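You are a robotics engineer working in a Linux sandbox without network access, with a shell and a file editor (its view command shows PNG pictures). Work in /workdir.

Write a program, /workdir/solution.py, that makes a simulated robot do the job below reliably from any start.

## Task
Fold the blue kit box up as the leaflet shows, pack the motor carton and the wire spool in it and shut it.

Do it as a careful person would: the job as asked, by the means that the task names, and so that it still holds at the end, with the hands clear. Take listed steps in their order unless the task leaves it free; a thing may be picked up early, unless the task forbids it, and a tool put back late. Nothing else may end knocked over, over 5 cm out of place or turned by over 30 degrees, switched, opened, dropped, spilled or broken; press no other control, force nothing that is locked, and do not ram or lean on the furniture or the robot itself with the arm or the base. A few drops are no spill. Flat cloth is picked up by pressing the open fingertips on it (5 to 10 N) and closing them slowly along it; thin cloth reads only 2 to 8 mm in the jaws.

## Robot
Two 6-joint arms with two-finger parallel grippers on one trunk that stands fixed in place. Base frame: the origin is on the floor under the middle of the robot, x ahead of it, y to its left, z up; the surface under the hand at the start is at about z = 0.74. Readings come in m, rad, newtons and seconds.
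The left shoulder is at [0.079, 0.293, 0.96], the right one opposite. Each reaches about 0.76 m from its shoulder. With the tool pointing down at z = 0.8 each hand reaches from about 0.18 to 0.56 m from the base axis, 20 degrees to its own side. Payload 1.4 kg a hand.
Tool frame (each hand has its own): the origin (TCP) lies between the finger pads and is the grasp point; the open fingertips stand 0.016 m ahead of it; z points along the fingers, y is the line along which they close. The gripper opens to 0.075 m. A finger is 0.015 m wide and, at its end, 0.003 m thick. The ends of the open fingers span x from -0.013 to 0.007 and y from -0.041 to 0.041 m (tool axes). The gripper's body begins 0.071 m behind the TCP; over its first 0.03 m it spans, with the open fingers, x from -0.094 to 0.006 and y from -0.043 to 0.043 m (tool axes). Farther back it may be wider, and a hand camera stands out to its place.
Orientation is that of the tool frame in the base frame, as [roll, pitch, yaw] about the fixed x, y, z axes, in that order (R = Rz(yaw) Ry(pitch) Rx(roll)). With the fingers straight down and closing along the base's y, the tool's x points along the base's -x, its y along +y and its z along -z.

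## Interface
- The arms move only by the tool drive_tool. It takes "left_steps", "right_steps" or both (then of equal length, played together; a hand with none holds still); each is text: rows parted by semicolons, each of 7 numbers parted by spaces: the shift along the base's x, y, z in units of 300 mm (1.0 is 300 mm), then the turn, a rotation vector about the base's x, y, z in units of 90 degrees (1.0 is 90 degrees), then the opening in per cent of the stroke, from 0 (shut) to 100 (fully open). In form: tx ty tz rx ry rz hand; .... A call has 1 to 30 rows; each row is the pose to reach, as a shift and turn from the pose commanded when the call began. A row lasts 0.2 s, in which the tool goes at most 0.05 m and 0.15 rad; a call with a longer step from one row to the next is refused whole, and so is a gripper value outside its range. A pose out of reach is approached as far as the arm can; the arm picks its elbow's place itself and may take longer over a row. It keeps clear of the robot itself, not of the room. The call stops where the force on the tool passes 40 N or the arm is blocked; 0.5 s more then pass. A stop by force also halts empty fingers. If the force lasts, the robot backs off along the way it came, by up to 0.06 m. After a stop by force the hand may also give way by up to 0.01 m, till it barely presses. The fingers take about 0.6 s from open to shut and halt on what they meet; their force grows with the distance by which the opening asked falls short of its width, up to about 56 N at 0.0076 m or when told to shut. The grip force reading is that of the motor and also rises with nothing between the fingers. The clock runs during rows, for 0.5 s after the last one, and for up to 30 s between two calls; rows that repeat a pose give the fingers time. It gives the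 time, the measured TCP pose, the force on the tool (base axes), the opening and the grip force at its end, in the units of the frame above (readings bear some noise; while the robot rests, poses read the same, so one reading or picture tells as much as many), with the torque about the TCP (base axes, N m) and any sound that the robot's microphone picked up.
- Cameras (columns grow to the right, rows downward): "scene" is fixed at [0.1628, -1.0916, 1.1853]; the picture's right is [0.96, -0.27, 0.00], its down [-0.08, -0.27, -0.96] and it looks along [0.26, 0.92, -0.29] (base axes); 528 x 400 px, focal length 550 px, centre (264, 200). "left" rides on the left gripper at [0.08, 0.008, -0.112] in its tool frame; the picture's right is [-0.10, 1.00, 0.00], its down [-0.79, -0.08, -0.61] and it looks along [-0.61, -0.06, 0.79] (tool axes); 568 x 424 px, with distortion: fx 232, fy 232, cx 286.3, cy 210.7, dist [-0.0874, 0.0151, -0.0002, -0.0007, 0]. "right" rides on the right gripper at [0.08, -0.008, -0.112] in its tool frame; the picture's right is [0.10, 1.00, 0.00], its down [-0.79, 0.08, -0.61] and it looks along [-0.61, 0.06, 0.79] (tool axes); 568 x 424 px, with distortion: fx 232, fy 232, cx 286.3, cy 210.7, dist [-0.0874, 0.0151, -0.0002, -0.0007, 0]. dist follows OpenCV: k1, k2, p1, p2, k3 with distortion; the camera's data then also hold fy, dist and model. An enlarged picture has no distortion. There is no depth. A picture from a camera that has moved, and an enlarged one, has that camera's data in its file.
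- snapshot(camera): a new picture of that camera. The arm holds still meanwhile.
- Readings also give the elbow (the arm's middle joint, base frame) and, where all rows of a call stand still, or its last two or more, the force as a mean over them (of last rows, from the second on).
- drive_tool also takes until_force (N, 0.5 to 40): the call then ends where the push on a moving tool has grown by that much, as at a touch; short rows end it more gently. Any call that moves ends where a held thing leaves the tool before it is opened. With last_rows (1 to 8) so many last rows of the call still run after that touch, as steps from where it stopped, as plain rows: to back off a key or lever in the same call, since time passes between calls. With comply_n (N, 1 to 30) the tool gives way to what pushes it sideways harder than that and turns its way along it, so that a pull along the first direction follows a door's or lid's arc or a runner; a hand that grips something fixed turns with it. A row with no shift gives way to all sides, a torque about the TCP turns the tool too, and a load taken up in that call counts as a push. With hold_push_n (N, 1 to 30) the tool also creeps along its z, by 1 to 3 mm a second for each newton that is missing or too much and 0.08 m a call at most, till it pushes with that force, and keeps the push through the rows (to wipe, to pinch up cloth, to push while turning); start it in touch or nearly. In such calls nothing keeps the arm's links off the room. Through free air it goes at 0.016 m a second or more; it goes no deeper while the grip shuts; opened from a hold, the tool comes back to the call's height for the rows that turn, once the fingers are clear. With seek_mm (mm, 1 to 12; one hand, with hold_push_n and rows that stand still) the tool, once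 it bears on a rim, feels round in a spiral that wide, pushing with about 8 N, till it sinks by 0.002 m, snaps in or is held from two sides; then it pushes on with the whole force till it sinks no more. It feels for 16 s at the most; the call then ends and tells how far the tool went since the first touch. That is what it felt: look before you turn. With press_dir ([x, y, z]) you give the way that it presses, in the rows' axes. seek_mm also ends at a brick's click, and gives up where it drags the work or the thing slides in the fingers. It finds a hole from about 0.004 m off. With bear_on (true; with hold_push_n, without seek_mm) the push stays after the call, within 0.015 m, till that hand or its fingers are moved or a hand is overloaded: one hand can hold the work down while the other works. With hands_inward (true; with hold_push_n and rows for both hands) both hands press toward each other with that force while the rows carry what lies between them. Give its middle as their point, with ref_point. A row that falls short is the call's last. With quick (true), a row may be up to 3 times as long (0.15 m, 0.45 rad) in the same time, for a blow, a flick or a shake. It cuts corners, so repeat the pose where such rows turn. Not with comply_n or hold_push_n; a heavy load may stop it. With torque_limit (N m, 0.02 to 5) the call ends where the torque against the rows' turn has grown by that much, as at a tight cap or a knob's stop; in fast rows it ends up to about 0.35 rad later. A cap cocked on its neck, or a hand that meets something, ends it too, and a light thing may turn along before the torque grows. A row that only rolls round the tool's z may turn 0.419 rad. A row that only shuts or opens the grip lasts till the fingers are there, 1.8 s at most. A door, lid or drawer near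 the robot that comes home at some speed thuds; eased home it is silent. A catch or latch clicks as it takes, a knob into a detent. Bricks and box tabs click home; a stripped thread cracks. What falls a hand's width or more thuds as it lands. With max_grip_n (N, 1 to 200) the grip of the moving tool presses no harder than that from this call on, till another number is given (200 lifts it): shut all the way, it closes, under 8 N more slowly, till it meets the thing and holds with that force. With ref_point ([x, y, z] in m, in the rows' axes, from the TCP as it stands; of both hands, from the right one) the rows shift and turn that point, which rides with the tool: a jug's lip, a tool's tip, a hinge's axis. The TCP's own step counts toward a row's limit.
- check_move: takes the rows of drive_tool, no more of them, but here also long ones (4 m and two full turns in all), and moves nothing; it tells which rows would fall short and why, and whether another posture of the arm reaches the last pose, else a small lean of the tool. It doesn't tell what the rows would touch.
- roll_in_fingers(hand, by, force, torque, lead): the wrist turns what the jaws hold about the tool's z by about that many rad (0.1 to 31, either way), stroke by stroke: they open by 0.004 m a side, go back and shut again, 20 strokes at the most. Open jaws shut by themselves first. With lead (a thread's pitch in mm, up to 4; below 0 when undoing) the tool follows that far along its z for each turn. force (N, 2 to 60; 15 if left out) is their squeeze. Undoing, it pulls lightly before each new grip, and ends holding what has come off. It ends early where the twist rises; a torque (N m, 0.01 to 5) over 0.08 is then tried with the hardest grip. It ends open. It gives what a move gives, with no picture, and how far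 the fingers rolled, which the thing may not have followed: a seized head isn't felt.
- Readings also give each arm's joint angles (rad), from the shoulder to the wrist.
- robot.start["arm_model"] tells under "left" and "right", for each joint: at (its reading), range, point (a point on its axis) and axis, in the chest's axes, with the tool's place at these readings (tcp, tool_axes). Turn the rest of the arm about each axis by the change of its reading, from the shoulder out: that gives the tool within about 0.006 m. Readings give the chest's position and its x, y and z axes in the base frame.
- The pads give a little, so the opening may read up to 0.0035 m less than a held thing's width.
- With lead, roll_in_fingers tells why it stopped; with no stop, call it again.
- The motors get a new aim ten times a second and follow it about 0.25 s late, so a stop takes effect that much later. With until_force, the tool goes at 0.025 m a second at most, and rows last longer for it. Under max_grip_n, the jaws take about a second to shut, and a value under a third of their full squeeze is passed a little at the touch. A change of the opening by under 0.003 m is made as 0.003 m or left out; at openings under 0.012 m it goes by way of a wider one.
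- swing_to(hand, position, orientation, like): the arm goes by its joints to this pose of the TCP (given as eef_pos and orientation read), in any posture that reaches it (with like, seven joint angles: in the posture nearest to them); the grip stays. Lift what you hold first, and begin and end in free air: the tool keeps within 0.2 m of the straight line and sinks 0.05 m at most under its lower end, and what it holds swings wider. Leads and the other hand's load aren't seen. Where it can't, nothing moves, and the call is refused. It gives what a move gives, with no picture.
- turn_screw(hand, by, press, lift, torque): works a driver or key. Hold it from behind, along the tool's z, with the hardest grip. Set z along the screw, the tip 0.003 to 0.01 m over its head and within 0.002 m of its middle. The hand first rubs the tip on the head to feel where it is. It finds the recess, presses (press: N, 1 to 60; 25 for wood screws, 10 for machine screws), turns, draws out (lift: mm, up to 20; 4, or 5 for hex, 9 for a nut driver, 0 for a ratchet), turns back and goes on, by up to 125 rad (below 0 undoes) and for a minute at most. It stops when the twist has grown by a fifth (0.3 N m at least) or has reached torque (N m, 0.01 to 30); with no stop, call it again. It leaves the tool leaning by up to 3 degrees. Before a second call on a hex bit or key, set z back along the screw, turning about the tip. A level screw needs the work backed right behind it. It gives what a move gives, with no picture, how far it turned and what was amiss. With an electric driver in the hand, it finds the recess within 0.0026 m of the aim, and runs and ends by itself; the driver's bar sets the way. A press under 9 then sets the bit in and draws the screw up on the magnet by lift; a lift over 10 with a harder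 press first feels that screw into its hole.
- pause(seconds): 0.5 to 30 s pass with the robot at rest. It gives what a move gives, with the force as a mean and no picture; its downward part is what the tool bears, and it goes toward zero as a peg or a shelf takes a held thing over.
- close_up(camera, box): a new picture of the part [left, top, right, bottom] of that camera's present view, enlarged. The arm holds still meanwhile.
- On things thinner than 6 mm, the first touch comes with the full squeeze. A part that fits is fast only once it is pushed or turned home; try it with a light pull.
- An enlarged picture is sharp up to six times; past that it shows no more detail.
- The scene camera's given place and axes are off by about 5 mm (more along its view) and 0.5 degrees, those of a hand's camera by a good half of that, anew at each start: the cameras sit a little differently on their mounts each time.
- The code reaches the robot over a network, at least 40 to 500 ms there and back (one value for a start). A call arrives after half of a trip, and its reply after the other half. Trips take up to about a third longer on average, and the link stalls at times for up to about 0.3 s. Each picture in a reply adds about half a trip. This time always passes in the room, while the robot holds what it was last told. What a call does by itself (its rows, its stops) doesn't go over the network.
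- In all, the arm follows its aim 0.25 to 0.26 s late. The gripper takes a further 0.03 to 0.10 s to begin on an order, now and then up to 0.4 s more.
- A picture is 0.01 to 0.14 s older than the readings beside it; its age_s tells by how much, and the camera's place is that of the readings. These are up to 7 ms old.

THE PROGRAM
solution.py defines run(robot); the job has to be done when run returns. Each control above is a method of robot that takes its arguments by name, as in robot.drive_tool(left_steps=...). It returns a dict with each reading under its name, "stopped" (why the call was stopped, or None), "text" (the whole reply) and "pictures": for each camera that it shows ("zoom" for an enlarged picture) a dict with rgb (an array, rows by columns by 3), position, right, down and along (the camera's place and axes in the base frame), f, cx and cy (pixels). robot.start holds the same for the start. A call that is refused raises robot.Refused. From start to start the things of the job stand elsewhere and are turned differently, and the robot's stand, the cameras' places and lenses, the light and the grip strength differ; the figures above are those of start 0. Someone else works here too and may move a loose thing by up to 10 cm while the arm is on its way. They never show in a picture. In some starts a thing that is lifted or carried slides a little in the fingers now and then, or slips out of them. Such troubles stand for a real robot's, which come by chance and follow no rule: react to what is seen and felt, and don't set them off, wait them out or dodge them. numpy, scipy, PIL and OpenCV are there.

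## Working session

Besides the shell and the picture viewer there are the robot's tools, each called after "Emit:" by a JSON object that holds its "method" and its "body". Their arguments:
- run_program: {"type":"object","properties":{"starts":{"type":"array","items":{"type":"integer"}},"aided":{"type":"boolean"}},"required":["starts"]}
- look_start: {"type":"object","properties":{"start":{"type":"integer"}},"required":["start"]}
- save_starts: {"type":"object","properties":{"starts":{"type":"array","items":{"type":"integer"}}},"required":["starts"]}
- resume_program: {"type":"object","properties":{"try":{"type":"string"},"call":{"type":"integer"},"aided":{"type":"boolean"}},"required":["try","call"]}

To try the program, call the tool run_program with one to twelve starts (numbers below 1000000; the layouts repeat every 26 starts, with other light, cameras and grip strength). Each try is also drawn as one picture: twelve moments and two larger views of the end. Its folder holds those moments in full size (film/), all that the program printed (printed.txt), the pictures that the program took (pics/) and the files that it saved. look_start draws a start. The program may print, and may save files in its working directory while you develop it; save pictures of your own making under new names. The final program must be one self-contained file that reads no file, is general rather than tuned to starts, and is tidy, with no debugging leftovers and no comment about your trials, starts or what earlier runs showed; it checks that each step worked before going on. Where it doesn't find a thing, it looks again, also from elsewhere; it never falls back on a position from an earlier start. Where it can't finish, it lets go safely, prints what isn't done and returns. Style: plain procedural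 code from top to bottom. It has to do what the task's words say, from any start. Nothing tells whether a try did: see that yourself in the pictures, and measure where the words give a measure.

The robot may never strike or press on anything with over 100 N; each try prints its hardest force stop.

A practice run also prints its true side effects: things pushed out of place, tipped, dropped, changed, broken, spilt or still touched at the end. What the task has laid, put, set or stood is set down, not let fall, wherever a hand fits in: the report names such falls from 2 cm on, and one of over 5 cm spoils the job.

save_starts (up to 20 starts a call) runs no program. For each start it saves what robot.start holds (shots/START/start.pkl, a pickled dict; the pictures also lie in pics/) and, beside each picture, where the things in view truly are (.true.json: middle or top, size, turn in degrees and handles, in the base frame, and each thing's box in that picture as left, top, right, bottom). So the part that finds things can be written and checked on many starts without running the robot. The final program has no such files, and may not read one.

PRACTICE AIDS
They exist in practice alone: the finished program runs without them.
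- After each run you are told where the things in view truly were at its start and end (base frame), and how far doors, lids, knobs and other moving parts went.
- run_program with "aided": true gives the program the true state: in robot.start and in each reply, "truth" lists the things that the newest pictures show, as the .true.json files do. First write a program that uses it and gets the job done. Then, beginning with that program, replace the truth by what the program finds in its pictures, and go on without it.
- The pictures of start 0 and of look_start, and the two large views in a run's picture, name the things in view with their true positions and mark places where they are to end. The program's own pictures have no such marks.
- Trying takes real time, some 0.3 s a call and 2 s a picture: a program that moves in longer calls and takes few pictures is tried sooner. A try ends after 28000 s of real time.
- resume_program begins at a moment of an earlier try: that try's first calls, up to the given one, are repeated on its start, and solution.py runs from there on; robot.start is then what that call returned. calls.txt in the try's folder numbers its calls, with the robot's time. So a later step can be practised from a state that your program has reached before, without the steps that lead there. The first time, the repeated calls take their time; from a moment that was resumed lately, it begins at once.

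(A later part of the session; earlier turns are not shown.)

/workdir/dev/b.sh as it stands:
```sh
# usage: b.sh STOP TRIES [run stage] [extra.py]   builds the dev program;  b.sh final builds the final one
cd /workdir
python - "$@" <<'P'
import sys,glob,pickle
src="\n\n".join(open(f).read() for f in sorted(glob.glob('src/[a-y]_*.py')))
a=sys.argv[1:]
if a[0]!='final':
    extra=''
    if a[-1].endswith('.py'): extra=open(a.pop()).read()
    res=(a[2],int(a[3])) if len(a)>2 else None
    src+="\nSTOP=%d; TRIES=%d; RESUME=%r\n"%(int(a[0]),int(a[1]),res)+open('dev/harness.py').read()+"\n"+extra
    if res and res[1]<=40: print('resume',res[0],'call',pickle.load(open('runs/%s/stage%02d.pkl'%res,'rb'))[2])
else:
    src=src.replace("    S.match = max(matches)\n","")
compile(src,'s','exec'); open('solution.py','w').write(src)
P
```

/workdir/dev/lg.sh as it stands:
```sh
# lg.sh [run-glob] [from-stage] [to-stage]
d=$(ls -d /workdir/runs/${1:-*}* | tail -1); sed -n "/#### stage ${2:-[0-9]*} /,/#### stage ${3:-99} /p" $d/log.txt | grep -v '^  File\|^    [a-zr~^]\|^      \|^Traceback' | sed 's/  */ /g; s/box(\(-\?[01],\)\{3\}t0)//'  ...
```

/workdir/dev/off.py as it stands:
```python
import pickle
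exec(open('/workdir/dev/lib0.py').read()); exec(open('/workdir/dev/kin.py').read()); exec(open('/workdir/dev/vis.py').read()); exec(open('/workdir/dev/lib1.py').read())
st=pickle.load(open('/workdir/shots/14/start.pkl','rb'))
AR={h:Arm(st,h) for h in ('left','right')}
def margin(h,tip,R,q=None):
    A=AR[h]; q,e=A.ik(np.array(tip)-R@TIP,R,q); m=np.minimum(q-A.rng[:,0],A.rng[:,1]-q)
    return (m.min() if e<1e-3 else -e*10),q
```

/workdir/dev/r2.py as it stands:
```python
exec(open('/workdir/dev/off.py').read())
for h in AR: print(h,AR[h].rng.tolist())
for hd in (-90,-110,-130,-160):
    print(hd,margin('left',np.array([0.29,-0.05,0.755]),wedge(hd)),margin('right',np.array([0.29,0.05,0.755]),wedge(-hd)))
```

```bash
cd /workdir; sh dev/lg.sh
```

```text
#### stage 16 fold the back wall up call 368 time 638.1 real 0
 369 l travel 320 36 150 > 318 39 148  
 370 r travel -77 75 106 > -77 74 106  
LOOK 371 r 311/0.82 ok [399.9 -14.1 96.4] err [-0.6 0.4 0.1] cpu0.2
 372 r travel -73 10 100 > -74 9 101  
 373 r -73 10 15 > -72 9 18 F-1,1,1 g40  
 374 r -73 10 15 > -72 11 16 b-1,1,-3 F-1,-0,1 g40  
 375 r jaws 0 > 8.6  in=101
 376 r -73 10 18 > -73 12 17 F-1,0,-0 g9  
 377 r -118 -24 18 > -115 -22 19 F0,-1,-1 g9 box(-41,-25,7,t1) 
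 378 r -73 10 1 > -70 11 15 F0,-1,7 g9 box(2,-0,0,t0) 
 379 l travel 177 45 146 > 179 44 146 box(2,-0,0,t0) 
LOOK 380 l 297/0.84 ok [428.7 -53.2 102.8] err [-0.8 -0.6 -0.5] bk 0/-0 cpu0.8
 381 r -78 10 13 > -78 9 16 F0,-0,0 g9 box(-4,-2,1,t15) 
 382 l travel 342 10 151 > 344 11 150 box(-4,-2,1,t15) 
 383 l 247 10 21 > 251 10 17 F2,-2,-3 g0 box(-5,-2,1,t15) 
 384 r -73 10 1 > -74 9 14 F-1,3,5 g9 box(-1,-3,1,t2) lid=8 
 386 l 53 10 109 > 58 10 110 F3,0,1 g0 box(-3,-2,1,t1) bk=91 lid=14 
 387 l 213 10 223 > 212 10 221 F-1,0,-1 g0 box(-3,-3,1,t0) bk=41 lid=2 
 388 l travel 197 46 196 > 200 45 196 box(-3,-3,1,t0) 
LOOK 389 l 222/0.80 ok [431.8 -56.4 102.7] err [-0.7 -0.9 -0.6] bk 42/41 cpu0.6
#### stage 17 fold the left wing call 389 time 675.4 real 28
 390 l travel 241 107 157 > 239 108 158  REACH -0.12 
 391 l 187 107 105 > 186 107 108 F1,0,1 g46  
 392 l jaws 0 > 2.0  bk=40 wL=14
 394 l 179 62 114 > 177 62 114 F-0,2,-0 g2  bk=42 wL=146 flap=-19 
 395 l 170 84 123 > 170 83 123 F-1,-1,-0 g2  wL=88 flap=-8 
 396 l 170 83 123 > 170 82 123 F0,-0,-0 g2  
 397 l jaws 24 > 24.0  wL=85
 398 l 220 83 172 > 222 85 170 F-1,1,-2 g24  
 399 l travel 197 46 196 > 199 44 197  
LOOK 400 l 235/0.75 ok [431.6 -55.6 102.6] err [-0.9 -0. -0.7] wL 86/85 lid -2/1 cpu0.4
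#### stage 18 fold the right wing call 400 time 704.5 real 52
 401 l travel 243 -107 155 > 240 -105 156  
 402 l 188 -107 104 > 187 -108 106 F1,1,1 g40  
 403 l jaws 0 > 2.1  lid=-1
 405 l 180 -62 113 > 182 -62 112 F0,-3,-0 g2  lid=2 flap=-19 wR=146 REACH -0.00 
 406 l 172 -84 122 > 173 -84 122 F-0,0,0 g2  flap=-8 wR=88 
 407 l 173 -84 122 > 173 -83 122 F0,-0,1 g2  
 408 l jaws 24 > 24.0  wR=84
 409 l 224 -83 170 > 222 -81 166 F-0,0,-2 g24  
 410 l travel 197 46 196 > 198 43 196  
LOOK 411 l 228/0.79 ok [431.6 -55.8 102.5] err [-0.9 -0.2 -0.7] bk 46/42 lid -4/1 cpu0.5
#### stage 19 fold the lid's flap call 411 time 730.0 real 77
 412 l travel 283 43 174 > 281 43 174  
 413 l 227 25 137 > 227 22 139 F0,1,1 g40  
 414 l 227 25 137 > 226 26 136 b-0,2,-2 F1,-1,1 g40  
 415 l jaws 0 > 2.1  
 416 l 266 25 17 > 266 26 17 F2,2,1 g2  lid=0 flap=78 
 417 l 251 25 7 > 251 24 12 F0,1,2 g2 box(-0,-2,1,t0) bk=0 flap=139 
 418 l 192 25 153 > 195 25 152 F2,0,0 g2 box(-0,-2,1,t0) lid=5 flap=75 REACH -0.02 
 419 l 240 25 99 > 240 26 97 F0,1,0 g2  lid=3 flap=80 
 420 l 240 26 97 > 240 25 97 F-1,-0,-1 g2  
 421 l jaws 24 > 24.0  lid=2
 422 l 221 44 162 > 223 44 160 F1,0,-2 g24  bk=14 
 423 l travel 197 46 166 > 196 47 165  
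LOOK 424 l 164/0.76 ok [432.3 -55.8 102.6] err [-0.2 -1.3 -0.6] bk 14/14 flap 78/80 cpu0.5
#### end 20 call 424 time 759.5 real 103
```

```bash
cd /workdir; sh dev/b.sh 25 1 078_start14 20
```

```text
resume 078_start14 call 424
```

Emit:
{"method": "resume_program", "body": {"try": "078_start14", "call": 424, "aided": true}}

```text
start 14: the program ran to its end; ended at 939 s after 120 calls; force stops 0; side effects: none; picture: runs/079_start14/film.png
truly, at the start (base frame, m): blue kit box middle [0.386, -0.01, 0.741], turned -99.0 degrees; motor carton middle [0.458, 0.267, 0.754], turned 42.0 degrees; blue kit box inside top [0.388, -0.01, 0.743], turned -99.0 degrees; wire spool middle [0.478, -0.206, 0.753], turned -111.0 degrees; blue kit box left front ear middle [0.304, 0.112, 0.741], turned to -0.0 degrees (shut 90.0, open 0.0); blue kit box left side middle [0.403, 0.097, 0.741], turned to 0.0 degrees (shut 90.0, open 0.0); blue kit box left back ear middle [0.499, 0.081, 0.741], turned to 0.0 degrees (shut 90.0, open 0.0); blue kit box front wall middle [0.289, 0.005, 0.741], turned to -0.0 degrees (shut 90.0, open 0.0); blue kit box wall top middle [0.264, 0.009, 0.741], turned to -0.0 degrees (shut 90.0, open 0.0); blue kit box inner wall middle [0.24, 0.013, 0.741], turned to -0.0 degrees (shut 90.0, open 0.0); blue kit box back wall middle [0.483, -0.026, 0.741], turned to -0.0 degrees (shut 90.0, open 0.0); blue kit box left lid wing middle [0.593, 0.056, 0.741], turned to 0.0 degrees (shut 90.0, open 0.0); blue kit box right front ear middle [0.27, -0.101, 0.741], turned to -0.0 degrees (shut 90.0, open 0.0); blue kit box right side middle [0.369, -0.117, 0.741], turned to 0.0 degrees (shut 90.0, open 0.0); blue kit box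 lid middle [0.575, -0.04, 0.741], turned to 0.0 degrees (shut 90.0, open 0.0); blue kit box right back ear middle [0.465, -0.132, 0.741], turned to 0.0 degrees (shut 90.0, open 0.0)
truly, at the end (base frame, m): blue kit box middle [0.433, -0.066, 0.741], turned 13.0 degrees; motor carton middle [0.398, -0.064, 0.757], turned 14.0 degrees; blue kit box inside top [0.433, -0.064, 0.743], turned 13.0 degrees; wire spool middle [0.471, -0.06, 0.756], turned -110.0 degrees; blue kit box wall top middle [0.449, -0.138, 0.785], turned to 74.9 degrees (shut 90.0, open 0.0); blue kit box front wall middle [0.45, -0.141, 0.763], turned to 89.6 degrees (shut 90.0, open 0.0); blue kit box inner wall middle [0.449, -0.134, 0.765], turned to 103.9 degrees (shut 90.0, open 0.0); blue kit box left side middle [0.349, -0.085, 0.763], turned to 89.4 degrees (shut 90.0, open 0.0); blue kit box left lid wing middle [0.336, -0.016, 0.844], turned to 84.7 degrees (shut 90.0, open 0.0); blue kit box lid middle [0.414, 0.019, 0.845], turned to 51.5 degrees (shut 90.0, open 0.0); blue kit box lid flap middle [0.421, -0.014, 0.914], turned to 79.6 degrees (shut 90.0, open 0.0); blue kit box back wall middle [0.413, 0.022, 0.758], turned to 51.6 degrees (shut 90.0, open 0.0); blue kit box left back ear middle [0.356, -0.008, 0.763], turned to 88.3 degrees (shut 90.0, open 0.0); blue kit box right lid wing middle [0.499, 0.021, 0.844], turned to 84.5 degrees (shut 90.0, open 0.0); blue kit box right back ear middle [0.478, 0.02, 0.763], turned to 88.2 degrees (shut 90.0, open 0.0); blue kit box right side middle [0.518, -0.047, 0.763], turned to 89.5 degrees (shut 90.0, open 0.0)
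truly, parts that move: blue kit box left front ear turns from 90 (shut) to 0 (open) degrees: -0 at the start, -0 to 89.7 on the way, 89.6 at the end; blue kit box left side turns from 90 (shut) to 0 (open) degrees: 0 at the start, 0 to 89.7 on the way, 89.4 at the end; blue kit box left back ear turns from 90 (shut) to 0 (open) degrees: 0 at the start, 0 to 95.5 on the way, 88.3 at the end; blue kit box front wall turns from 90 (shut) to 0 (open) degrees: -0 at the start, -0 to 90.3 on the way, 89.6 at the end; blue kit box wall top turns from 90 (shut) to 0 (open) degrees: -0 at the start, -0 to 79.7 on the way, 74.9 at the end; blue kit box inner wall turns from 90 (shut) to 0 (open) degrees: -0 at the start, -0 to 104.2 on the way, 103.9 at the end; blue kit box back wall turns from 90 (shut) to 0 (open) degrees: -0 at the start, -1.2 to 90.7 on the way, 51.6 at the end; blue kit box left lid wing turns from 90 (shut) to 0 (open) degrees: 0 at the start, 0 to 145.7 on the way, 84.7 at the end
end 25 calls 544 retries []
```

```bash
cd /workdir; sh dev/lg.sh
```

```text
#### stage 20 turn the box for packing call 424 time 759.5 real 0
 425 l travel 370 22 150 > 366 19 152  
 426 r -72 10 14 > -72 10 16 F0,-0,0 g9  
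 427 r jaws 40 > 39.6  top=77
 428 r -72 10 99 > -73 13 97 F-0,2,-0 g40  
 429 r travel -68 83 106 > -67 83 104  
LOOK 430 r 285/0.84 ok [433.5 -54.7 102.9] err [ 1. -0.2 -0.4] flap 86/80 cpu0.1
 431 r travel -73 10 100 > -74 8 102  
 432 r -73 10 15 > -72 8 18 F-1,3,1 g40  
 433 r -73 10 15 > -73 12 13 b-1,2,-2 F-2,4,-0 g40  
 434 r -73 10 15 > -73 11 14 b-1,0,-0 F-0,2,0 g40  
 435 r jaws 0 > 8.5  in=103
 436 r -73 10 18 > -73 12 16 F-0,-1,-1 g8 box(-2,1,0,t0) 
 437 r -44 75 18 > -47 75 17 F0,-5,-2 g8 box(-8,15,-48,t1) 
 438 r -73 10 1 > -75 9 13 F-2,0,9 g8 box(-3,-3,0,t0) 
 439 r -75 9 13 > -75 8 15 F-2,3,1 g8 box(-3,-3,0,t0) 
 440 r jaws 40 > 39.5 box(-3,-3,0,t0) 
 441 r -74 8 98 > -73 7 97 F1,-0,-1 g40 box(-3,-3,0,t0) 
 442 r travel -107 6 106 > -107 7 104 box(-3,-3,0,t0) 
LOOK 443 r 147/0.53 145/0.52 ok [420.6 -63. 55. ] err [ 0.1 1.6 -0.2] in 99/103 top 80/76 cpu0.6
#### stage 21 pack the carton call 443 time 785.3 real 12
 444 l travel 32 103 106 > 36 104 106  
LOOK 445 l 241/0.67 242/0.67 ok [419.8 -66. 55. ] err [-0.7 -1.4 -0.3] in 99/103 top 80/76 cpu0.6
 446 r travel -243 -61 150 > -245 -58 148 box(2,0,0,t0) 
 447 l travel 399 243 150 > 396 241 149 box(2,0,0,t0) 
ITEM 448 carton [450. 400. 12.] 0.89 c0.21 true [448.5 401.4 13.3] z754 t0
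 449 l travel 399 243 130 > 398 243 130 box(2,0,0,t0) 
ITEM 450 carton [450. 402. 12.] 0.89 c0.21 true [448.5 401.4 13.3] z754 t0
 451 l 401 244 45 > 401 243 47 F2,-3,0 g75 box(2,0,0,t0) 
 452 l 401 244 5 > 401 242 6 F-0,-1,0 g75 box(2,0,0,t0) 
 453 l jaws 0 > 44.0 box(2,0,0,t0) 
 454 l 401 244 19 > 398 246 13 F4,-2,-3 g44 box(2,0,0,t0) 
 455 l 401 244 19 > 401 243 18 b2,-1,5 F-1,-1,-1 g44 box(2,0,0,t0) 
 456 l 0 150 19 > 4 146 26 b2,-1,5 F0,0,0 g44 box(2,0,0,t0) 
 457 l 0 150 19 > 1 149 21 b-2,2,-1 F0,3,1 g44 box(2,0,0,t0) 
 458 l 0 150 62 > 0 151 58 b-2,2,-1 F0,0,-1 g44 box(2,0,0,t0) 
 459 l 0 150 62 > -0 151 61 b-2,1,2 F0,1,-0 g44 box(2,0,0,t0) 
 460 l 10 35 62 > 7 35 65 b-2,1,2 F0,5,-0 g44 box(2,0,0,t0) 
 461 l 10 35 62 > 11 33 65 b1,0,-0 F-1,-1,-0 g44 box(2,0,0,t0) 
 462 l 10 35 5 > 12 34 14 b1,0,-0 F-0,-2,4 g44 box(2,0,0,t0) 
 463 l 12 34 14 > 12 34 15 F-0,-1,0 g44 box(2,0,0,t0) 
 464 l jaws 65 > 65.0 box(2,0,0,t0) 
 465 l 15 52 102 > 14 52 99 F0,-2,-2 g65 box(2,0,0,t0) 
 466 l travel 15 64 147 > 16 64 144 box(2,0,0,t0) 
ITEM 467 carton [398.9 -39.7 328. ] 0.81 c0.23 true [398.5 -37.6 -33.7] z757 t0
 468 l travel 248 284 150 > 245 281 149 box(2,0,0,t0) 
#### stage 22 pack the spool call 468 time 826.4 real 28
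 469 r travel -107 5 106 > -110 3 111 box(2,0,0,t0) 
LOOK 470 r 179/0.58 164/0.56 ok [420.6 -63.1 54.9] err [ 0.1 1.4 -0.4] in 99/103 top 80/76 beR 95/89 cpu0.4
 471 r travel -233 -204 150 > -232 -201 151  
ITEM 472 spool [ 453.7 -371.3 0. ] 0.94 c0.23 true [ 451.5 -371.6 -132.7] z753 t0
 473 r travel -233 -204 130 > -231 -204 132  
ITEM 474 spool [ 453.7 -371.3 0. ] 0.93 c0.23 true [ 451.5 -371.6 -132.7] z753 t0
 475 r -233 -204 45 > -232 -206 47 F-1,2,1 g75  
 476 r -233 -204 45 > -234 -204 44 b-1,2,-2 F2,-2,1 g75  
 477 r -233 -204 5 > -234 -204 4 b-1,2,-2 F2,-4,-1 g75  
 478 r jaws 0 > 47.0  
 479 r -235 -202 15 > -236 -198 8 F1,-1,-1 g47  
 480 r -235 -202 15 > -235 -202 16 b1,-3,7 F-1,1,-2 g47  
 481 r -135 -38 19 > -134 -41 24 b1,-3,7 F2,-2,-2 g47  
 482 r -135 -38 19 > -134 -38 21 b1,-1,2 F-0,-2,0 g47  
 483 r -135 -38 62 > -136 -37 60 b1,-1,2 F-3,3,-2 g47  
 484 r -5 -38 62 > -8 -39 65 b1,-1,2 F-6,4,0 g47  
 485 r -5 -38 62 > -5 -38 60 b4,-0,-1 F-2,1,0 g47  
 486 r -5 -38 5 > -1 -39 7 b4,-0,-1 F-1,-0,-1 g47  
 487 r -1 -39 7 > -1 -39 8 F0,-1,0 g47  
 488 r jaws 68 > 68.0  
 489 r -8 -35 97 > -9 -33 92 F-2,3,-1 g68  
 490 r travel -18 -32 149 > -18 -33 150  
ITEM 491 spool [454.8 -85.1 0. ] 0.86 c0.17 true [ 450.5 -88.6 -157.7] z756 t0
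 492 r travel -246 -62 150 > -246 -61 150  
#### stage 23 turn the box for shutting call 492 time 861.9 real 41
 493 r travel -107 5 106 > -108 4 107  
LOOK 494 r 165/0.57 164/0.57 ok [420.7 -62.6 55. ] err [ 0.2 2. -0.3] in 99/103 top 80/76 beR 94/89 cpu0.4
 495 r travel -73 10 100 > -74 9 100 box(-2,-1,0,t0) 
 496 r -73 10 15 > -75 10 16 F-3,2,1 g40 box(-2,-1,0,t0) 
 497 r jaws 0 > 8.5 box(-3,-2,0,t0) 
 498 r -73 10 18 > -75 10 15 F1,-0,-1 g8 box(-3,-2,0,t0) 
 499 r -45 -51 18 > -47 -50 18 F-2,1,-2 g8 box(11,-5,48,t1) 
 500 r -73 10 1 > -74 11 13 F0,0,5 g8  
 501 r -74 11 13 > -74 12 14 F-1,1,1 g8  
 502 r jaws 40 > 39.5  top=75
 503 r -73 11 98 > -74 12 94 F0,1,-2 g40  
 504 r travel -68 83 106 > -66 83 105  
LOOK 505 r 286/0.82 ok [431. -56.7 102.8] err [ 1.5 -0.1 -0.5] in 99/104 top 80/75 flap 84/79 cpu0.2
#### stage 24 shut the lid call 505 time 879.8 real 50
 506 r travel -68 83 106 > -67 83 104  
LOOK 507 r 283/0.83 ok [431.3 -56.7 102.8] err [ 1.8 -0.1 -0.4] in 99/104 top 80/75 flap 85/79 bk 13/13 cpu0.7
 508 r travel -100 10 86 > -98 11 87 box(1,2,0,t0) 
 509 r -93 10 14 > -96 7 16 F0,-1,1 g0 box(1,2,0,t0) 
 510 r -85 10 6 > -86 9 9 F-1,-0,1 g0 box(1,2,0,t0) 
 511 r -85 10 6 > -85 10 5 b1,1,-3 F-0,5,1 g0 box(1,2,0,t0) 
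 512 l travel 342 10 151 > 343 10 153 box(1,2,0,t0) 
 513 l 247 10 21 > 250 9 20 F0,0,-2 g0 box(1,2,0,t0) 
 514 l 79 10 132 > 84 10 132 F3,3,-1 g0 box(-7,0,0,t0) lid=10 bk=78 
 515 l -4 10 84 > 5 8 88 F7,5,0 g0 box(-7,0,0,t0) wL=87 lid=56 beR=91 bk=91 wR=87 
 516 r -115 10 70 > -111 10 69 b1,1,-3 F0,-2,-1 g0 box(-8,1,0,t0) 
 517 l 5 10 81 > 2 8 85 F-3,-2,1 g0 box(-8,-0,0,t0) lid=60 
 518 l 5 10 81 > 1 8 83 b1,-0,-4 F-2,-3,2 g0 box(-8,-0,0,t0) lid=61 
LOOK 519 r 77/0.55 10/0.06? ok [432. -64.5 102.9] err [-1.5 0.1 -0.4] in 99/104 top 80/75 flap 84/79 cpu0.4
 520 r -71 10 91 > -73 11 84 b1,1,-3 F-3,-6,-2 g0  
 521 r -71 10 91 > -71 11 87 b2,0,3 F-1,-1,-0 g0  
 522 r -71 10 91 > -70 11 91 b2,-1,6 F0,-0,-1 g0  
 523 r -67 10 86 > -68 10 90 b2,-1,6 F-0,-1,-0 g0  
 524 r -67 10 86 > -67 9 89 b3,-0,2 F-1,-5,0 g0  flap=82 
 525 r -67 10 86 > -67 10 86 b3,0,-1 F-1,-2,1 g0  flap=86 
 526 r -63 10 83 > -64 9 84 b3,0,-1 F-1,-3,-0 g0  flap=92 
 527 r -61 10 82 > -61 9 82 b3,0,-1 F-2,0,0 g0  flap=98 
 528 l 3 10 77 > 8 7 79 b1,-0,-4 F4,2,1 g0  flap=100 lid=64 
 528 r -64 10 73 > -62 9 74 b3,0,-1 F-2,-4,0 g0  
 529 l 2 10 74 > 5 7 74 b1,-0,-5 F2,-0,1 g0  lid=68 
 529 r -65 10 66 > -64 10 66 b2,1,-2 F-0,1,1 g0  
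 530 l -0 10 69 > 4 7 69 b1,-0,-6 F2,0,2 g0  flap=98 lid=72 
 530 r -66 10 57 > -66 10 57 b1,1,-2 F-1,1,1 g0  
 531 l -1 10 64 > 2 7 65 b1,-0,-6 F2,-0,2 g0  lid=75 
 531 r -67 10 49 > -67 10 49 b1,1,-2 F1,2,1 g0  
 532 r -122 10 109 > -120 11 105 F1,0,-1 g0  flap=96 
 533 l -2 10 59 > 2 7 65 b1,-0,-5 F2,0,3 g0  
 534 l -3 10 55 > 0 8 60 b1,-0,-7 F2,-0,4 g0  lid=79 
 535 l -3 10 51 > -1 7 53 b1,-0,-7 F2,2,3 g0  flap=94 lid=85 
 536 l -4 10 48 > -1 7 52 b1,-0,-7 F1,1,2 g0  
 537 l -4 10 48 > -2 8 52 b1,-0,-7 F1,-0,2 g0  
 538 l -4 10 48 > -2 8 50 b1,-0,-7 F3,2,2 g0  lid=87 
 540 l -2 8 85 > 1 10 80 F1,-0,0 g0 box(-2,-1,0,t0) flap=80 beL=90 lid=73 beR=89 bk=84 
 541 l travel 378 18 150 > 375 17 146  wL=85 beL=88 lid=52 bk=52 wR=84 
 542 r travel -68 83 106 > -69 82 105  
LOOK 543 r 115/0.59 47/0.17? ok [435.6 -65.4 102.6] err [ 2.1 0.1 -0.7] in 99/104 top 80/75 flap 88/80 beL 92/88 lid 90/52 bk 95/52 cpu1.2
 544 r travel -206 154 150 > -203 155 146 box(0,2,1,t0) 
#### end 25 call 544 time 938.7 real 79
```

```bash
cd /workdir; grep -ln "def shut\|def close" dev/*.py; ls -t dev/e4*.py dev/r*.py | head -5; sed -n '/def shut/,/^def [a-z_]*(.*):$/p' dev/r2.py | head -80
```

```text
dev/e48.py
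dev/e47.py
dev/e46.py
dev/e45.py
dev/e44.py
```

View /workdir/runs/079_start14/film.png

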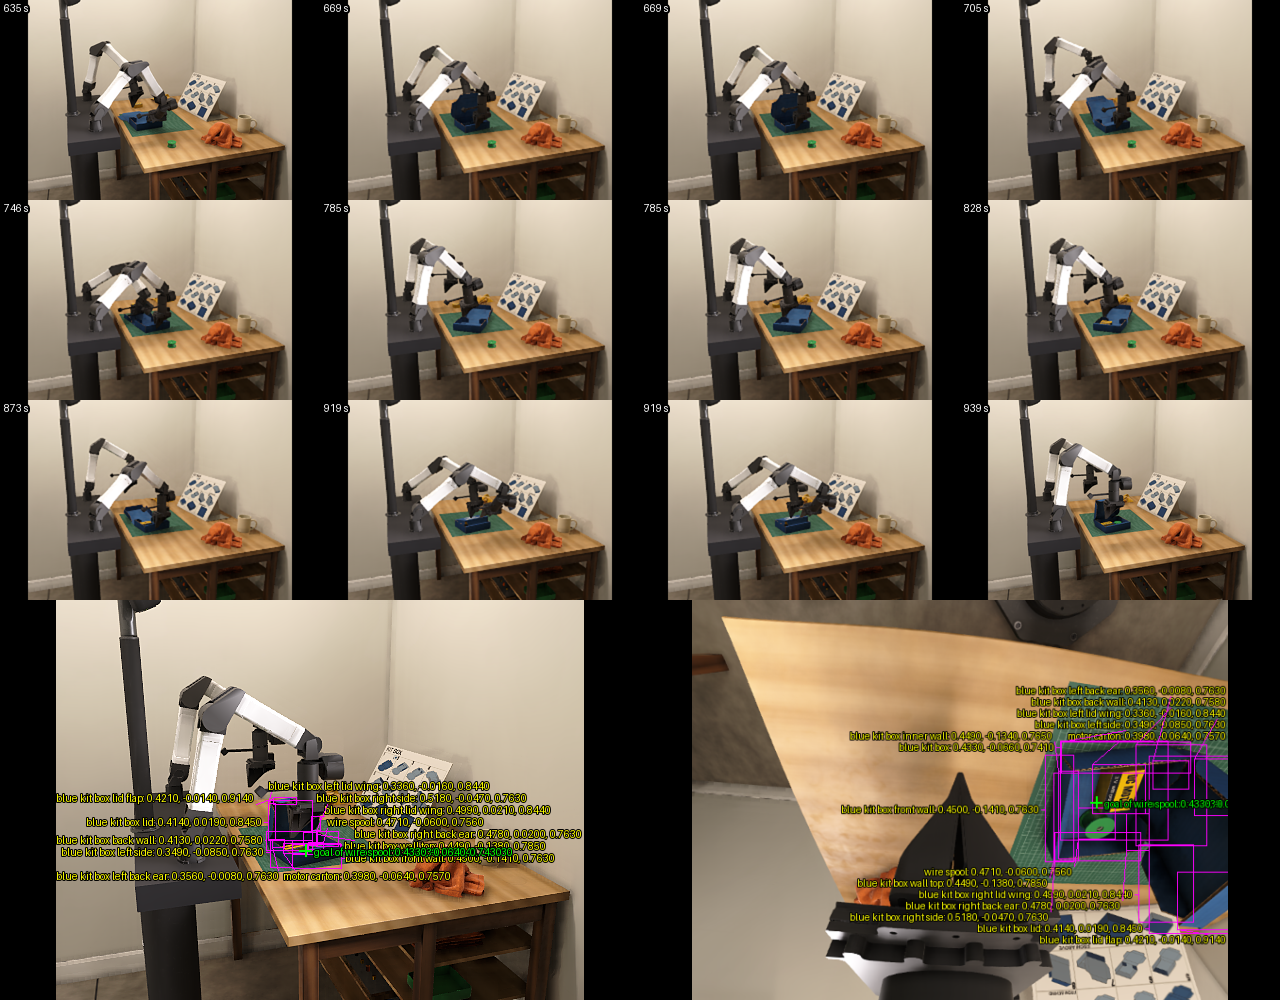

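```bash
cd /workdir; tail -n 40 dev/e48.py | cut -c1-200; for r in runs/04[4-9]* runs/05[0-3]*; do echo == $r; tail -n 3 $r/printed.txt $r/log.txt 2>/dev/null | cut -c1-220 | tail -n 3; done
```

```text
def run(robot):
    b=C(robot,{h:np.zeros(22) for h in ('left','right')}); rng=np.random.default_rng(int(robot.start['left_eef_pos'][0]*1e4)); D=[]
    c=b.c+b.Rb@[0.03,0,0]; world(b)
    for s in (1,-1):
        park(b,-s,400); h=HN[s]; A=b.A[h]; n=0
        while n<18:
            R=wedge(rng.uniform(-130,130),rng.uniform(0,50),rng.uniform(-180,180)); p=c+[rng.uniform(-.13,.1),rng.uniform(-.14,.14),rng.uniform(0.07,0.16)]
            if p[0]<0.29: continue
            pc=p-R@TIP+R@[0.08,0,-0.112]; al=R@[-0.61,0,0.79]; d=(c-pc)/np.linalg.norm(c-pc)
            if d@al<0.85 or pc[2]<0.86 or (p-R@[0.094,0,0.09])[2]<0.83 or min(pc[0],(p-R[:,2]*0.2)[0])<0.25: continue
            q,e=A.ik(p-R@TIP,R)
            if e>1e-3 or np.min(np.minimum(q-A.rng[:,0],A.rng[:,1]-q))<0.15: continue
            q0=b.q(h); way=[(*A.fk(q0+(q-q0)*t),50) for t in np.linspace(0,1,7)[1:]]
            if min(w[0][2] for w in way)<0.815: continue
            r=b.go(**{h:way},astep=0.135); n+=1; ok='out of reach' not in r['text']
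            cmd=[x for x in b.cmd[h]]; r=robot.snapshot(camera=h)
            D.append(dict(h=h,cmd=cmd,ok=ok,q0=q0,pic=r['pictures'][h],read={k:v for k,v in r.items() if k.startswith(h)},small=[]))
            for k in range(3):
                q0=b.q(h); r=b.go(**{h:[(b.cmd[h][0]+rng.normal(0,0.006,3),None,None)]}); D[-1]['small'].append((q0,list(b.cmd[h]),{k:v for k,v in r.items() if k.startswith(h)}))
        q0=b.q(h); q=A.ik(np.array([0.35,s*0.3,0.9]),DOWN)[0]; b.go(**{h:[(*A.fk(q0+(q-q0)*t),50) for t in np.linspace(0,1,7)[1:]]})
    pickle.dump(dict(start=robot.start,data=D),open('cal.pkl','wb'))
== runs/044_start14
open  r cmd -74 -35 15 is -78.1 -42.1 29.1 F -1 -1 7 g22 box(-21,6,y99,t0) inner=128 top=18 fearL=90 front=90 fearR=90 sideL=86 sideR=86 bearL=-1 wingL=1 bearR=-1 wingR=1 
[]
  l cmd -73 70 90 is -69.9 69.8 87.5 F 0 1 -1 g0 box(-19,5,y97,t0) inner=128 top=18 fearL=90 front=90 fearR=90 sideL=86 sideR=86 bearL=-1 wingL=1 bearR=-1 wingR=1 
== runs/045_start14
open  r cmd -73 -35 15 is -74.4 -42.5 14.8 F -1 0 1 g22 box(-4,-7,y86,t6) inner=94 top=70 fearL=89 front=88 fearR=89 sideL=88 sideR=88 back=-2 bearL=-1 wingL=1 bearR=-1 wingR=1 
[]
  l cmd -73 70 90 is -68.8 67.8 84.5 F 1 0 -1 g0 box(-6,-9,y85,t0) inner=98 top=61 fearL=89 front=88 fearR=89 sideL=87 sideR=87 bearL=-1 wingL=1 bearR=-1 wingR=1 
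== runs/046_start14
12 0.0119 0.9 box(-4,-6,y87,t2) fearR=90 inner=97 front=89 fearL=90 top=82 sideL=89 sideR=89 bearL=-1 bearR=-1 back=-1 wingR=1 []
15 0.015 0.1 box(-5,-8,y88,t3) fearR=90 inner=97 front=89 fearL=90 top=82 sideL=89 sideR=89 bearL=-1 bearR=-1 back=-1 wingR=1 []
15 0.0101 6.9 box(-5,-8,y88,t1) fearR=90 inner=98 front=90 fearL=90 top=82 sideL=89 sideR=89 bearL=-1 bearR=-1 back=-2 lid=-1 wingR=1 []
== runs/047_start14
==> ear 358.8 box(1,1,y90,t0) front=90 inner=101 top=80 fearL=90 sideL=89 sideR=89 bearR=-1 wingR=1 bearL=93
  l cmd 110 -87 23 is 72.3 63.7 18.7 F 3 3 1 g24 box(1,1,y90,t0) front=90 inner=101 top=80 fearL=90 sideL=89 sideR=89 bearR=-1 wingR=1 bearL=92 ['left hand out of reach, approached as far as the arm can: row 1 (row 1: th
  l cmd 110 -87 23 is 70.9 63.2 18.5 F -0 0 -0 g36 box(1,1,y90,t0) front=90 inner=101 top=80 fearL=90 sideL=89 sideR=89 bearR=-1 wingR=1 bearL=85 ['left hand out of reach, approached as far as the arm can: row 1 (row 1: 
== runs/048_start14
  l cmd 75 -51 24 is 74.9 -52.4 23.7 F 0 -0 0 g24 box(1,1,y89,t0) inner=101 front=90 top=78 sideL=89 sideR=88 bearL=82 bearR=84 wingR=1 
  l cmd 75 -53 92 is 75.7 -53.0 86.6 F -4 -6 0 g24 box(1,1,y89,t0) inner=101 front=90 top=78 sideL=89 sideR=88 bearL=82 bearR=84 wingR=1 
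==> ear 403.9 box(1,1,y89,t0) inner=101 front=90 top=78 sideL=89 sideR=88 bearL=82 bearR=84 wingR=1
== runs/049_start14
REACH left [225.972   67.7826  17.649 ] 0.041 [-0.38  1.35  1.59  1.54  0.35 -2.06]
REACH left [225.9761  65.6916  15.341 ] 0.051 [-0.37  1.38  1.54  1.54  0.35 -2.06]
REACH left [225.9806  63.9474  12.7609] 0.076 [-0.36  1.41  1.48  1.54  0.35 -2.06]
== runs/050_start14
REACH left [181.6212 100.7184  97.2192] 0.064 [ 0.11 -0.12  2.61  0.6   0.81 -2.06]
REACH left [179.8841  98.6994  98.8334] 0.03 [ 0.13 -0.11  2.59  0.6   0.8  -2.06]
REACH left [178.3733  96.3659 100.2373] 0.0 [ 0.14 -0.09  2.56  0.59  0.8  -2.04]
== runs/051_start14
REACH left [100.9045  10.     200.1288] 0.014 [0.57 0.78 0.84 1.54 1.56 0.9 ]
  l cmd 265 10 180 is 259.4 12.5 169.7 F 0 1 -2 g0 box(-5,1,y108,t0) top=77 inner=104 front=90 bearR=89 sideL=89 sideR=88 back=27 bearL=94 wingR=1 lid=2 flap=1 
==> back 470.1 box(-5,1,y108,t0) top=77 inner=104 front=90 bearR=89 sideL=89 sideR=88 back=27 bearL=94 wingR=1 lid=2 flap=1
== runs/052_start14
  l cmd 163 -85 127 is 157.9 -83.7 122.8 F 1 1 -0 g24 box(-0,-1,y108,t0) inner=104 front=90 top=77 flap=-7 sideL=89 sideR=88 bearL=94 lid=6 bearR=89 back=42 wingL=83 wingR=83 
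  l cmd 223 -85 196 is 216.2 -83.5 188.0 F -1 -0 -1 g24 box(-0,-1,y108,t0) inner=104 front=90 top=77 flap=-7 sideL=89 sideR=88 bearL=94 lid=6 bearR=89 back=42 wingL=83 wingR=83 
==> wing 544.5 box(-0,-1,y108,t0) inner=104 front=90 top=77 flap=-7 sideL=89 sideR=88 bearL=94 lid=6 bearR=89 back=42 wingL=83 wingR=83
== runs/053_start14
REACH left [288.9213  25.      53.8105] 0.328 [-0.41  2.06  0.03 -1.54  0.15  2.06]
  l cmd 289 25 54 is 232.6 24.4 68.3 F 3 -1 3 g49 box(-2,-0,y108,t0) inner=104 front=90 top=77 fearL=90 flap=50 sideL=89 sideR=88 wingR=83 bearL=94 bearR=89 wingL=83 ['left hand out of reach, approached as far as the arm
==> flap 584.5 box(-2,-0,y108,t0) inner=104 front=90 top=77 fearL=90 flap=50 sideL=89 sideR=88 wingR=83 bearL=94 bearR=89 wingL=83
```

```bash
cd /workdir && ls src dev && wc -l src/*.py && cat src/a_head.py
```

```text
dev:
__pycache__
b.sh
cal1.py
cal2.py
cal3.py
coll.py
dry.py
e1.py
e10.py
e11.py
e12.py
e13.py
e14.py
e15.py
e16.py
e17.py
e18.py
e19.py
e2.py
e20.py
e21.py
e22.py
e23.py
e24.py
e25.py
e26.py
e27.py
e28.py
e29.py
e3.py
e30.py
e31.py
e32.py
e33.py
e34.py
e35.py
e36.py
e37.py
e38.py
e39.py
e4.py
e40.py
e41.py
e42.py
e43.py
e44.py
e45.py
e46.py
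e47.py
e48.py
e5.py
e6.py
e7.py
e8.py
e9.py
fitcoll.py
fitk.py
harness.py
kin.py
lg.sh
lib0.py
lib1.py
load.py
mk.sh
mont.py
off.py
pc.py
r1.py
r2.py
spheres.pkl
srch.py
t1.py
t2.py
t3.py
t4.py
t5.py
t6.py
t7.py
vis.py
x1.py
x2.py
x3.py
x_body.py
x_coll.py

src:
a_head.py
b_arm.py
c_see.py
d_moves.py
e_steps.py
  202 src/a_head.py
  265 src/b_arm.py
  277 src/c_see.py
  185 src/d_moves.py
  538 src/e_steps.py
 1467 total
"""Fold the blue kit box, pack the motor carton and the wire spool in it, and shut it.

Lengths are in millimetres and angles in degrees; joint angles are in radians.
Box axes: u points from the front wall to the lid, v to the left of that, z up from the table.
A pose is (fingertip position, tool axes, jaw gap), in box axes unless it is said to be in base axes.
Folded card springs back to about six tenths of its fold, so most creases are folded too far first.
"""
from types import SimpleNamespace

import cv2
import numpy as np
from scipy.spatial.transform import Rotation

LEFT, RIGHT = 1, -1
HAND = {LEFT: "left", RIGHT: "right"}
U, V, Z = np.eye(3)
TABLE = 740.0
CARD = 3.0
TIP = 16.0 * Z
STROKE = 75.0
JOINTS = [0, 1, 3, 4, 5, 6]

ITEMS = {
    "carton": SimpleNamespace(hand=LEFT, width=45, seen_at=28, ring=66, contrast=0.04, likeness=0.6, aside=(450, 400)),
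    "spool": SimpleNamespace(hand=RIGHT, width=48, seen_at=13, ring=48, contrast=0.02, likeness=0.7, aside=(450, -370)),
}

S = SimpleNamespace()  # all that is known about the robot and the work


class Unfinished(Exception):
    """The job cannot go on."""


# ---------------------------------------------------------------- geometry

def sin(degrees):
    return np.sin(np.radians(degrees))


def cos(degrees):
    return np.cos(np.radians(degrees))


def length(vector):
    return np.linalg.norm(vector, axis=-1)


def wrap(degrees):
    return (degrees + 180) % 360 - 180


def from_rotvec(vector):
    return cv2.Rodrigues(np.array(vector, float))[0]


def to_rotvec(matrix):
    return Rotation.from_matrix(matrix).as_rotvec()


def turn(axis, degrees):
    return from_rotvec(axis * np.radians(degrees))


def tool_axes(along, wedge):
    """The fingers point along the first vector; their wide side, opposite the camera, faces the second."""
    z = along / length(along)
    x = z * (wedge @ z) - wedge
    x /= length(x)
    return np.column_stack([x, np.cross(z, x), z])


def upright(wedge, lean=0, towards=0):
    """Fingers down, wide side to the heading `wedge`, then tipped by `lean` to point to the heading `towards`."""
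    return turn(turn(Z, towards) @ V, -lean) @ tool_axes(-Z, turn(Z, wedge) @ U)


def shifted(pose, shift=(0, 0, 0), gap=None):
    return np.add(pose[0], shift), pose[1], pose[2] if gap is None else gap


def backed(pose, distance):
    return shifted(pose, -distance * pose[1][:, 2])


def swung(pose, rotation, pivot=(0, 0, 0)):
    return pivot + rotation @ np.subtract(pose[0], pivot), rotation @ pose[1], pose[2]


def box_frame(place=None):
    x, y, heading = S.state[-3:] if place is None else place
    return turn(Z, heading), np.array([x, y, TABLE])


def to_base(pose, place=None):
    rotation, origin = box_frame(place)
    return origin + rotation @ pose[0], rotation @ pose[1], pose[2]


def to_box(pose):
    rotation, origin = box_frame()
    return rotation.T @ (pose[0] - origin), rotation.T @ pose[1], pose[2]


# ---------------------------------------------------------------- the blank

def make_panels():
    """Every panel with its parent, a point on its crease, the direction away from that, and its flat outline."""
    def mirrored(points):
        return [(u, -v) for u, v in points[::-1]]

    middle = {
        "base": (None, 0, 1, [(76.5, 86.5), (-76.5, 86.5)]),
        "front": ("base", -76.5, -1, [(-76.5, 88), (-120, 88)]),
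        "top": ("front", -120, -1, [(-120, 84), (-126.3, 84)]),
        "inner": ("top", -126.3, -1, [(-126.3, 83.7), (-168, 81)]),
        "back": ("base", 76.5, 1, [(120, 86.5), (76.5, 86.5)]),
        "lid": ("back", 120, 1, [(263, 83), (120, 83)]),
        "flap": ("lid", 263, 1, [(297.5, 65.5), (263, 77.2)]),
    }
    outlines = {
        "side": [(73.5, 86.5), (73.5, 129.9), (-73.5, 129.9), (-73.5, 86.5)],
        "front ear": [(-73.5, 90.1), (-73.5, 127.9), (-110, 127.9), (-129.6, 117.8), (-129.6, 90.1)],
        "back ear": [(123.7, 90.1), (123.7, 117.8), (104, 127.9), (73.5, 127.9), (73.5, 90.1)],
        "wing": [(255.5, 83), (242.6, 117), (164.5, 117), (152, 111), (141, 104), (133, 97.5), (128, 90.5), (126, 83)],
    }
    rows = [(name, parent, u * U, way * U, half + mirrored(half)) for name, (parent, u, way, half) in middle.items()]
    for side, word in HAND.items():
        creases = {"side": ("base", 86.5 * side * V, side * V), "front ear": (word + " side", -73.5 * U, -U),
                   "back ear": (word + " side", 73.5 * U, U), "wing": ("lid", 83 * side * V, side * V)}
        for name, points in outlines.items():
            rows.append((f"{word} {name}", *creases[name], points if side == LEFT else mirrored(points)))
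    panels = {}
    for name, parent, point, away, outline in rows:
        outline = np.array(outline, float)
        edges = np.roll(outline, -1, 0) - outline
        normals = np.c_[edges[:, 1], -edges[:, 0]] / length(edges)[:, None]
        panels[name] = SimpleNamespace(
            parent=parent, point=point, away=away, axis=np.cross(away, Z), outline=outline, normals=normals,
            offsets=(normals * outline).sum(1), chain=[name] + panels[parent].chain if parent else [])
    return panels


PANELS = make_panels()
SLOTS = [np.array([(-72.8, b), (-67.8, b), (-67.8, a), (-72.8, a)]) for a, b in ((29.3, 66.2), (-66.2, -29.3))]


def make_rim_samples():
    """Points along the rims of both faces of every panel: panel number, face, u, v and the rim's direction."""
    samples = []
    for number, (name, panel) in enumerate(PANELS.items()):
        for loop in [panel.outline] + (SLOTS if name == "base" else []):
            for a, b in zip(loop, np.roll(loop, -1, 0)):
                span = length(b - a)
                count = max(1, int((span - 2) / (4 if span > 50 else 2.4)))
                for i in range(count):
                    u, v = a + (b - a) / span * (1 + (span - 2) * (i + 0.5) / count)
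                    on_tab = u < -167.5 and 27 < abs(v) < 68
                    samples += [] if on_tab else [[number, face, u, v, *(b - a) / span] for face in (1, -1)]
    return np.array(samples)


def make_face_samples():
    """Points spread over the panels: panel number, u and v."""
    grid = np.mgrid[-165:300:14, -126:127:12].reshape(2, -1).T
    return np.vstack([np.insert(grid[(grid @ panel.normals.T < panel.offsets - 1).all(1)], 0, number, 1)
                      for number, panel in enumerate(PANELS.values())])


RIM_SAMPLES = make_rim_samples()
FACE_SAMPLES = make_face_samples()


def fold(angles):
    """The rotation and shift that take every panel from the flat blank to its place in box axes."""
    places = {"base": (np.eye(3), CARD / 2 * Z)}
    for name, panel in list(PANELS.items())[1:]:
        rotation, shift = places[panel.parent]
        bend = turn(panel.axis, angles[name])
        places[name] = rotation @ bend, shift + rotation @ (panel.point - bend @ panel.point)
    return places


def folded_points(angles, numbers, flat):
    """Flat points of the numbered panels in box axes, with the rotations of their panels."""
    rotations, shifts = (np.array(part)[numbers] for part in zip(*fold(angles).values()))
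    return np.einsum("nij,nj->ni", rotations, flat) + shifts, rotations


def on_panel(name, angle, along, radius, toward, slant, gap=0, flip=False, others=None):
    """The pose that pinches a panel, folded by `angle`, at `radius` from its crease and `along` that crease.

    At slant 0 the fingers come over the free edge; at slant 90 they lie along the crease and point `toward`.
    """
    panel = PANELS[name]
    rotation, shift = fold({**S.angles, **(others or {}), name: angle})[name]
    point = panel.point + radius * panel.away + along * np.abs(toward)
    fingers = toward * sin(slant) - panel.away * cos(slant)
    wedge = toward * cos(slant) + panel.away * sin(slant)
    return rotation @ point + shift, rotation @ tool_axes(fingers, -wedge if flip else wedge), gap
```

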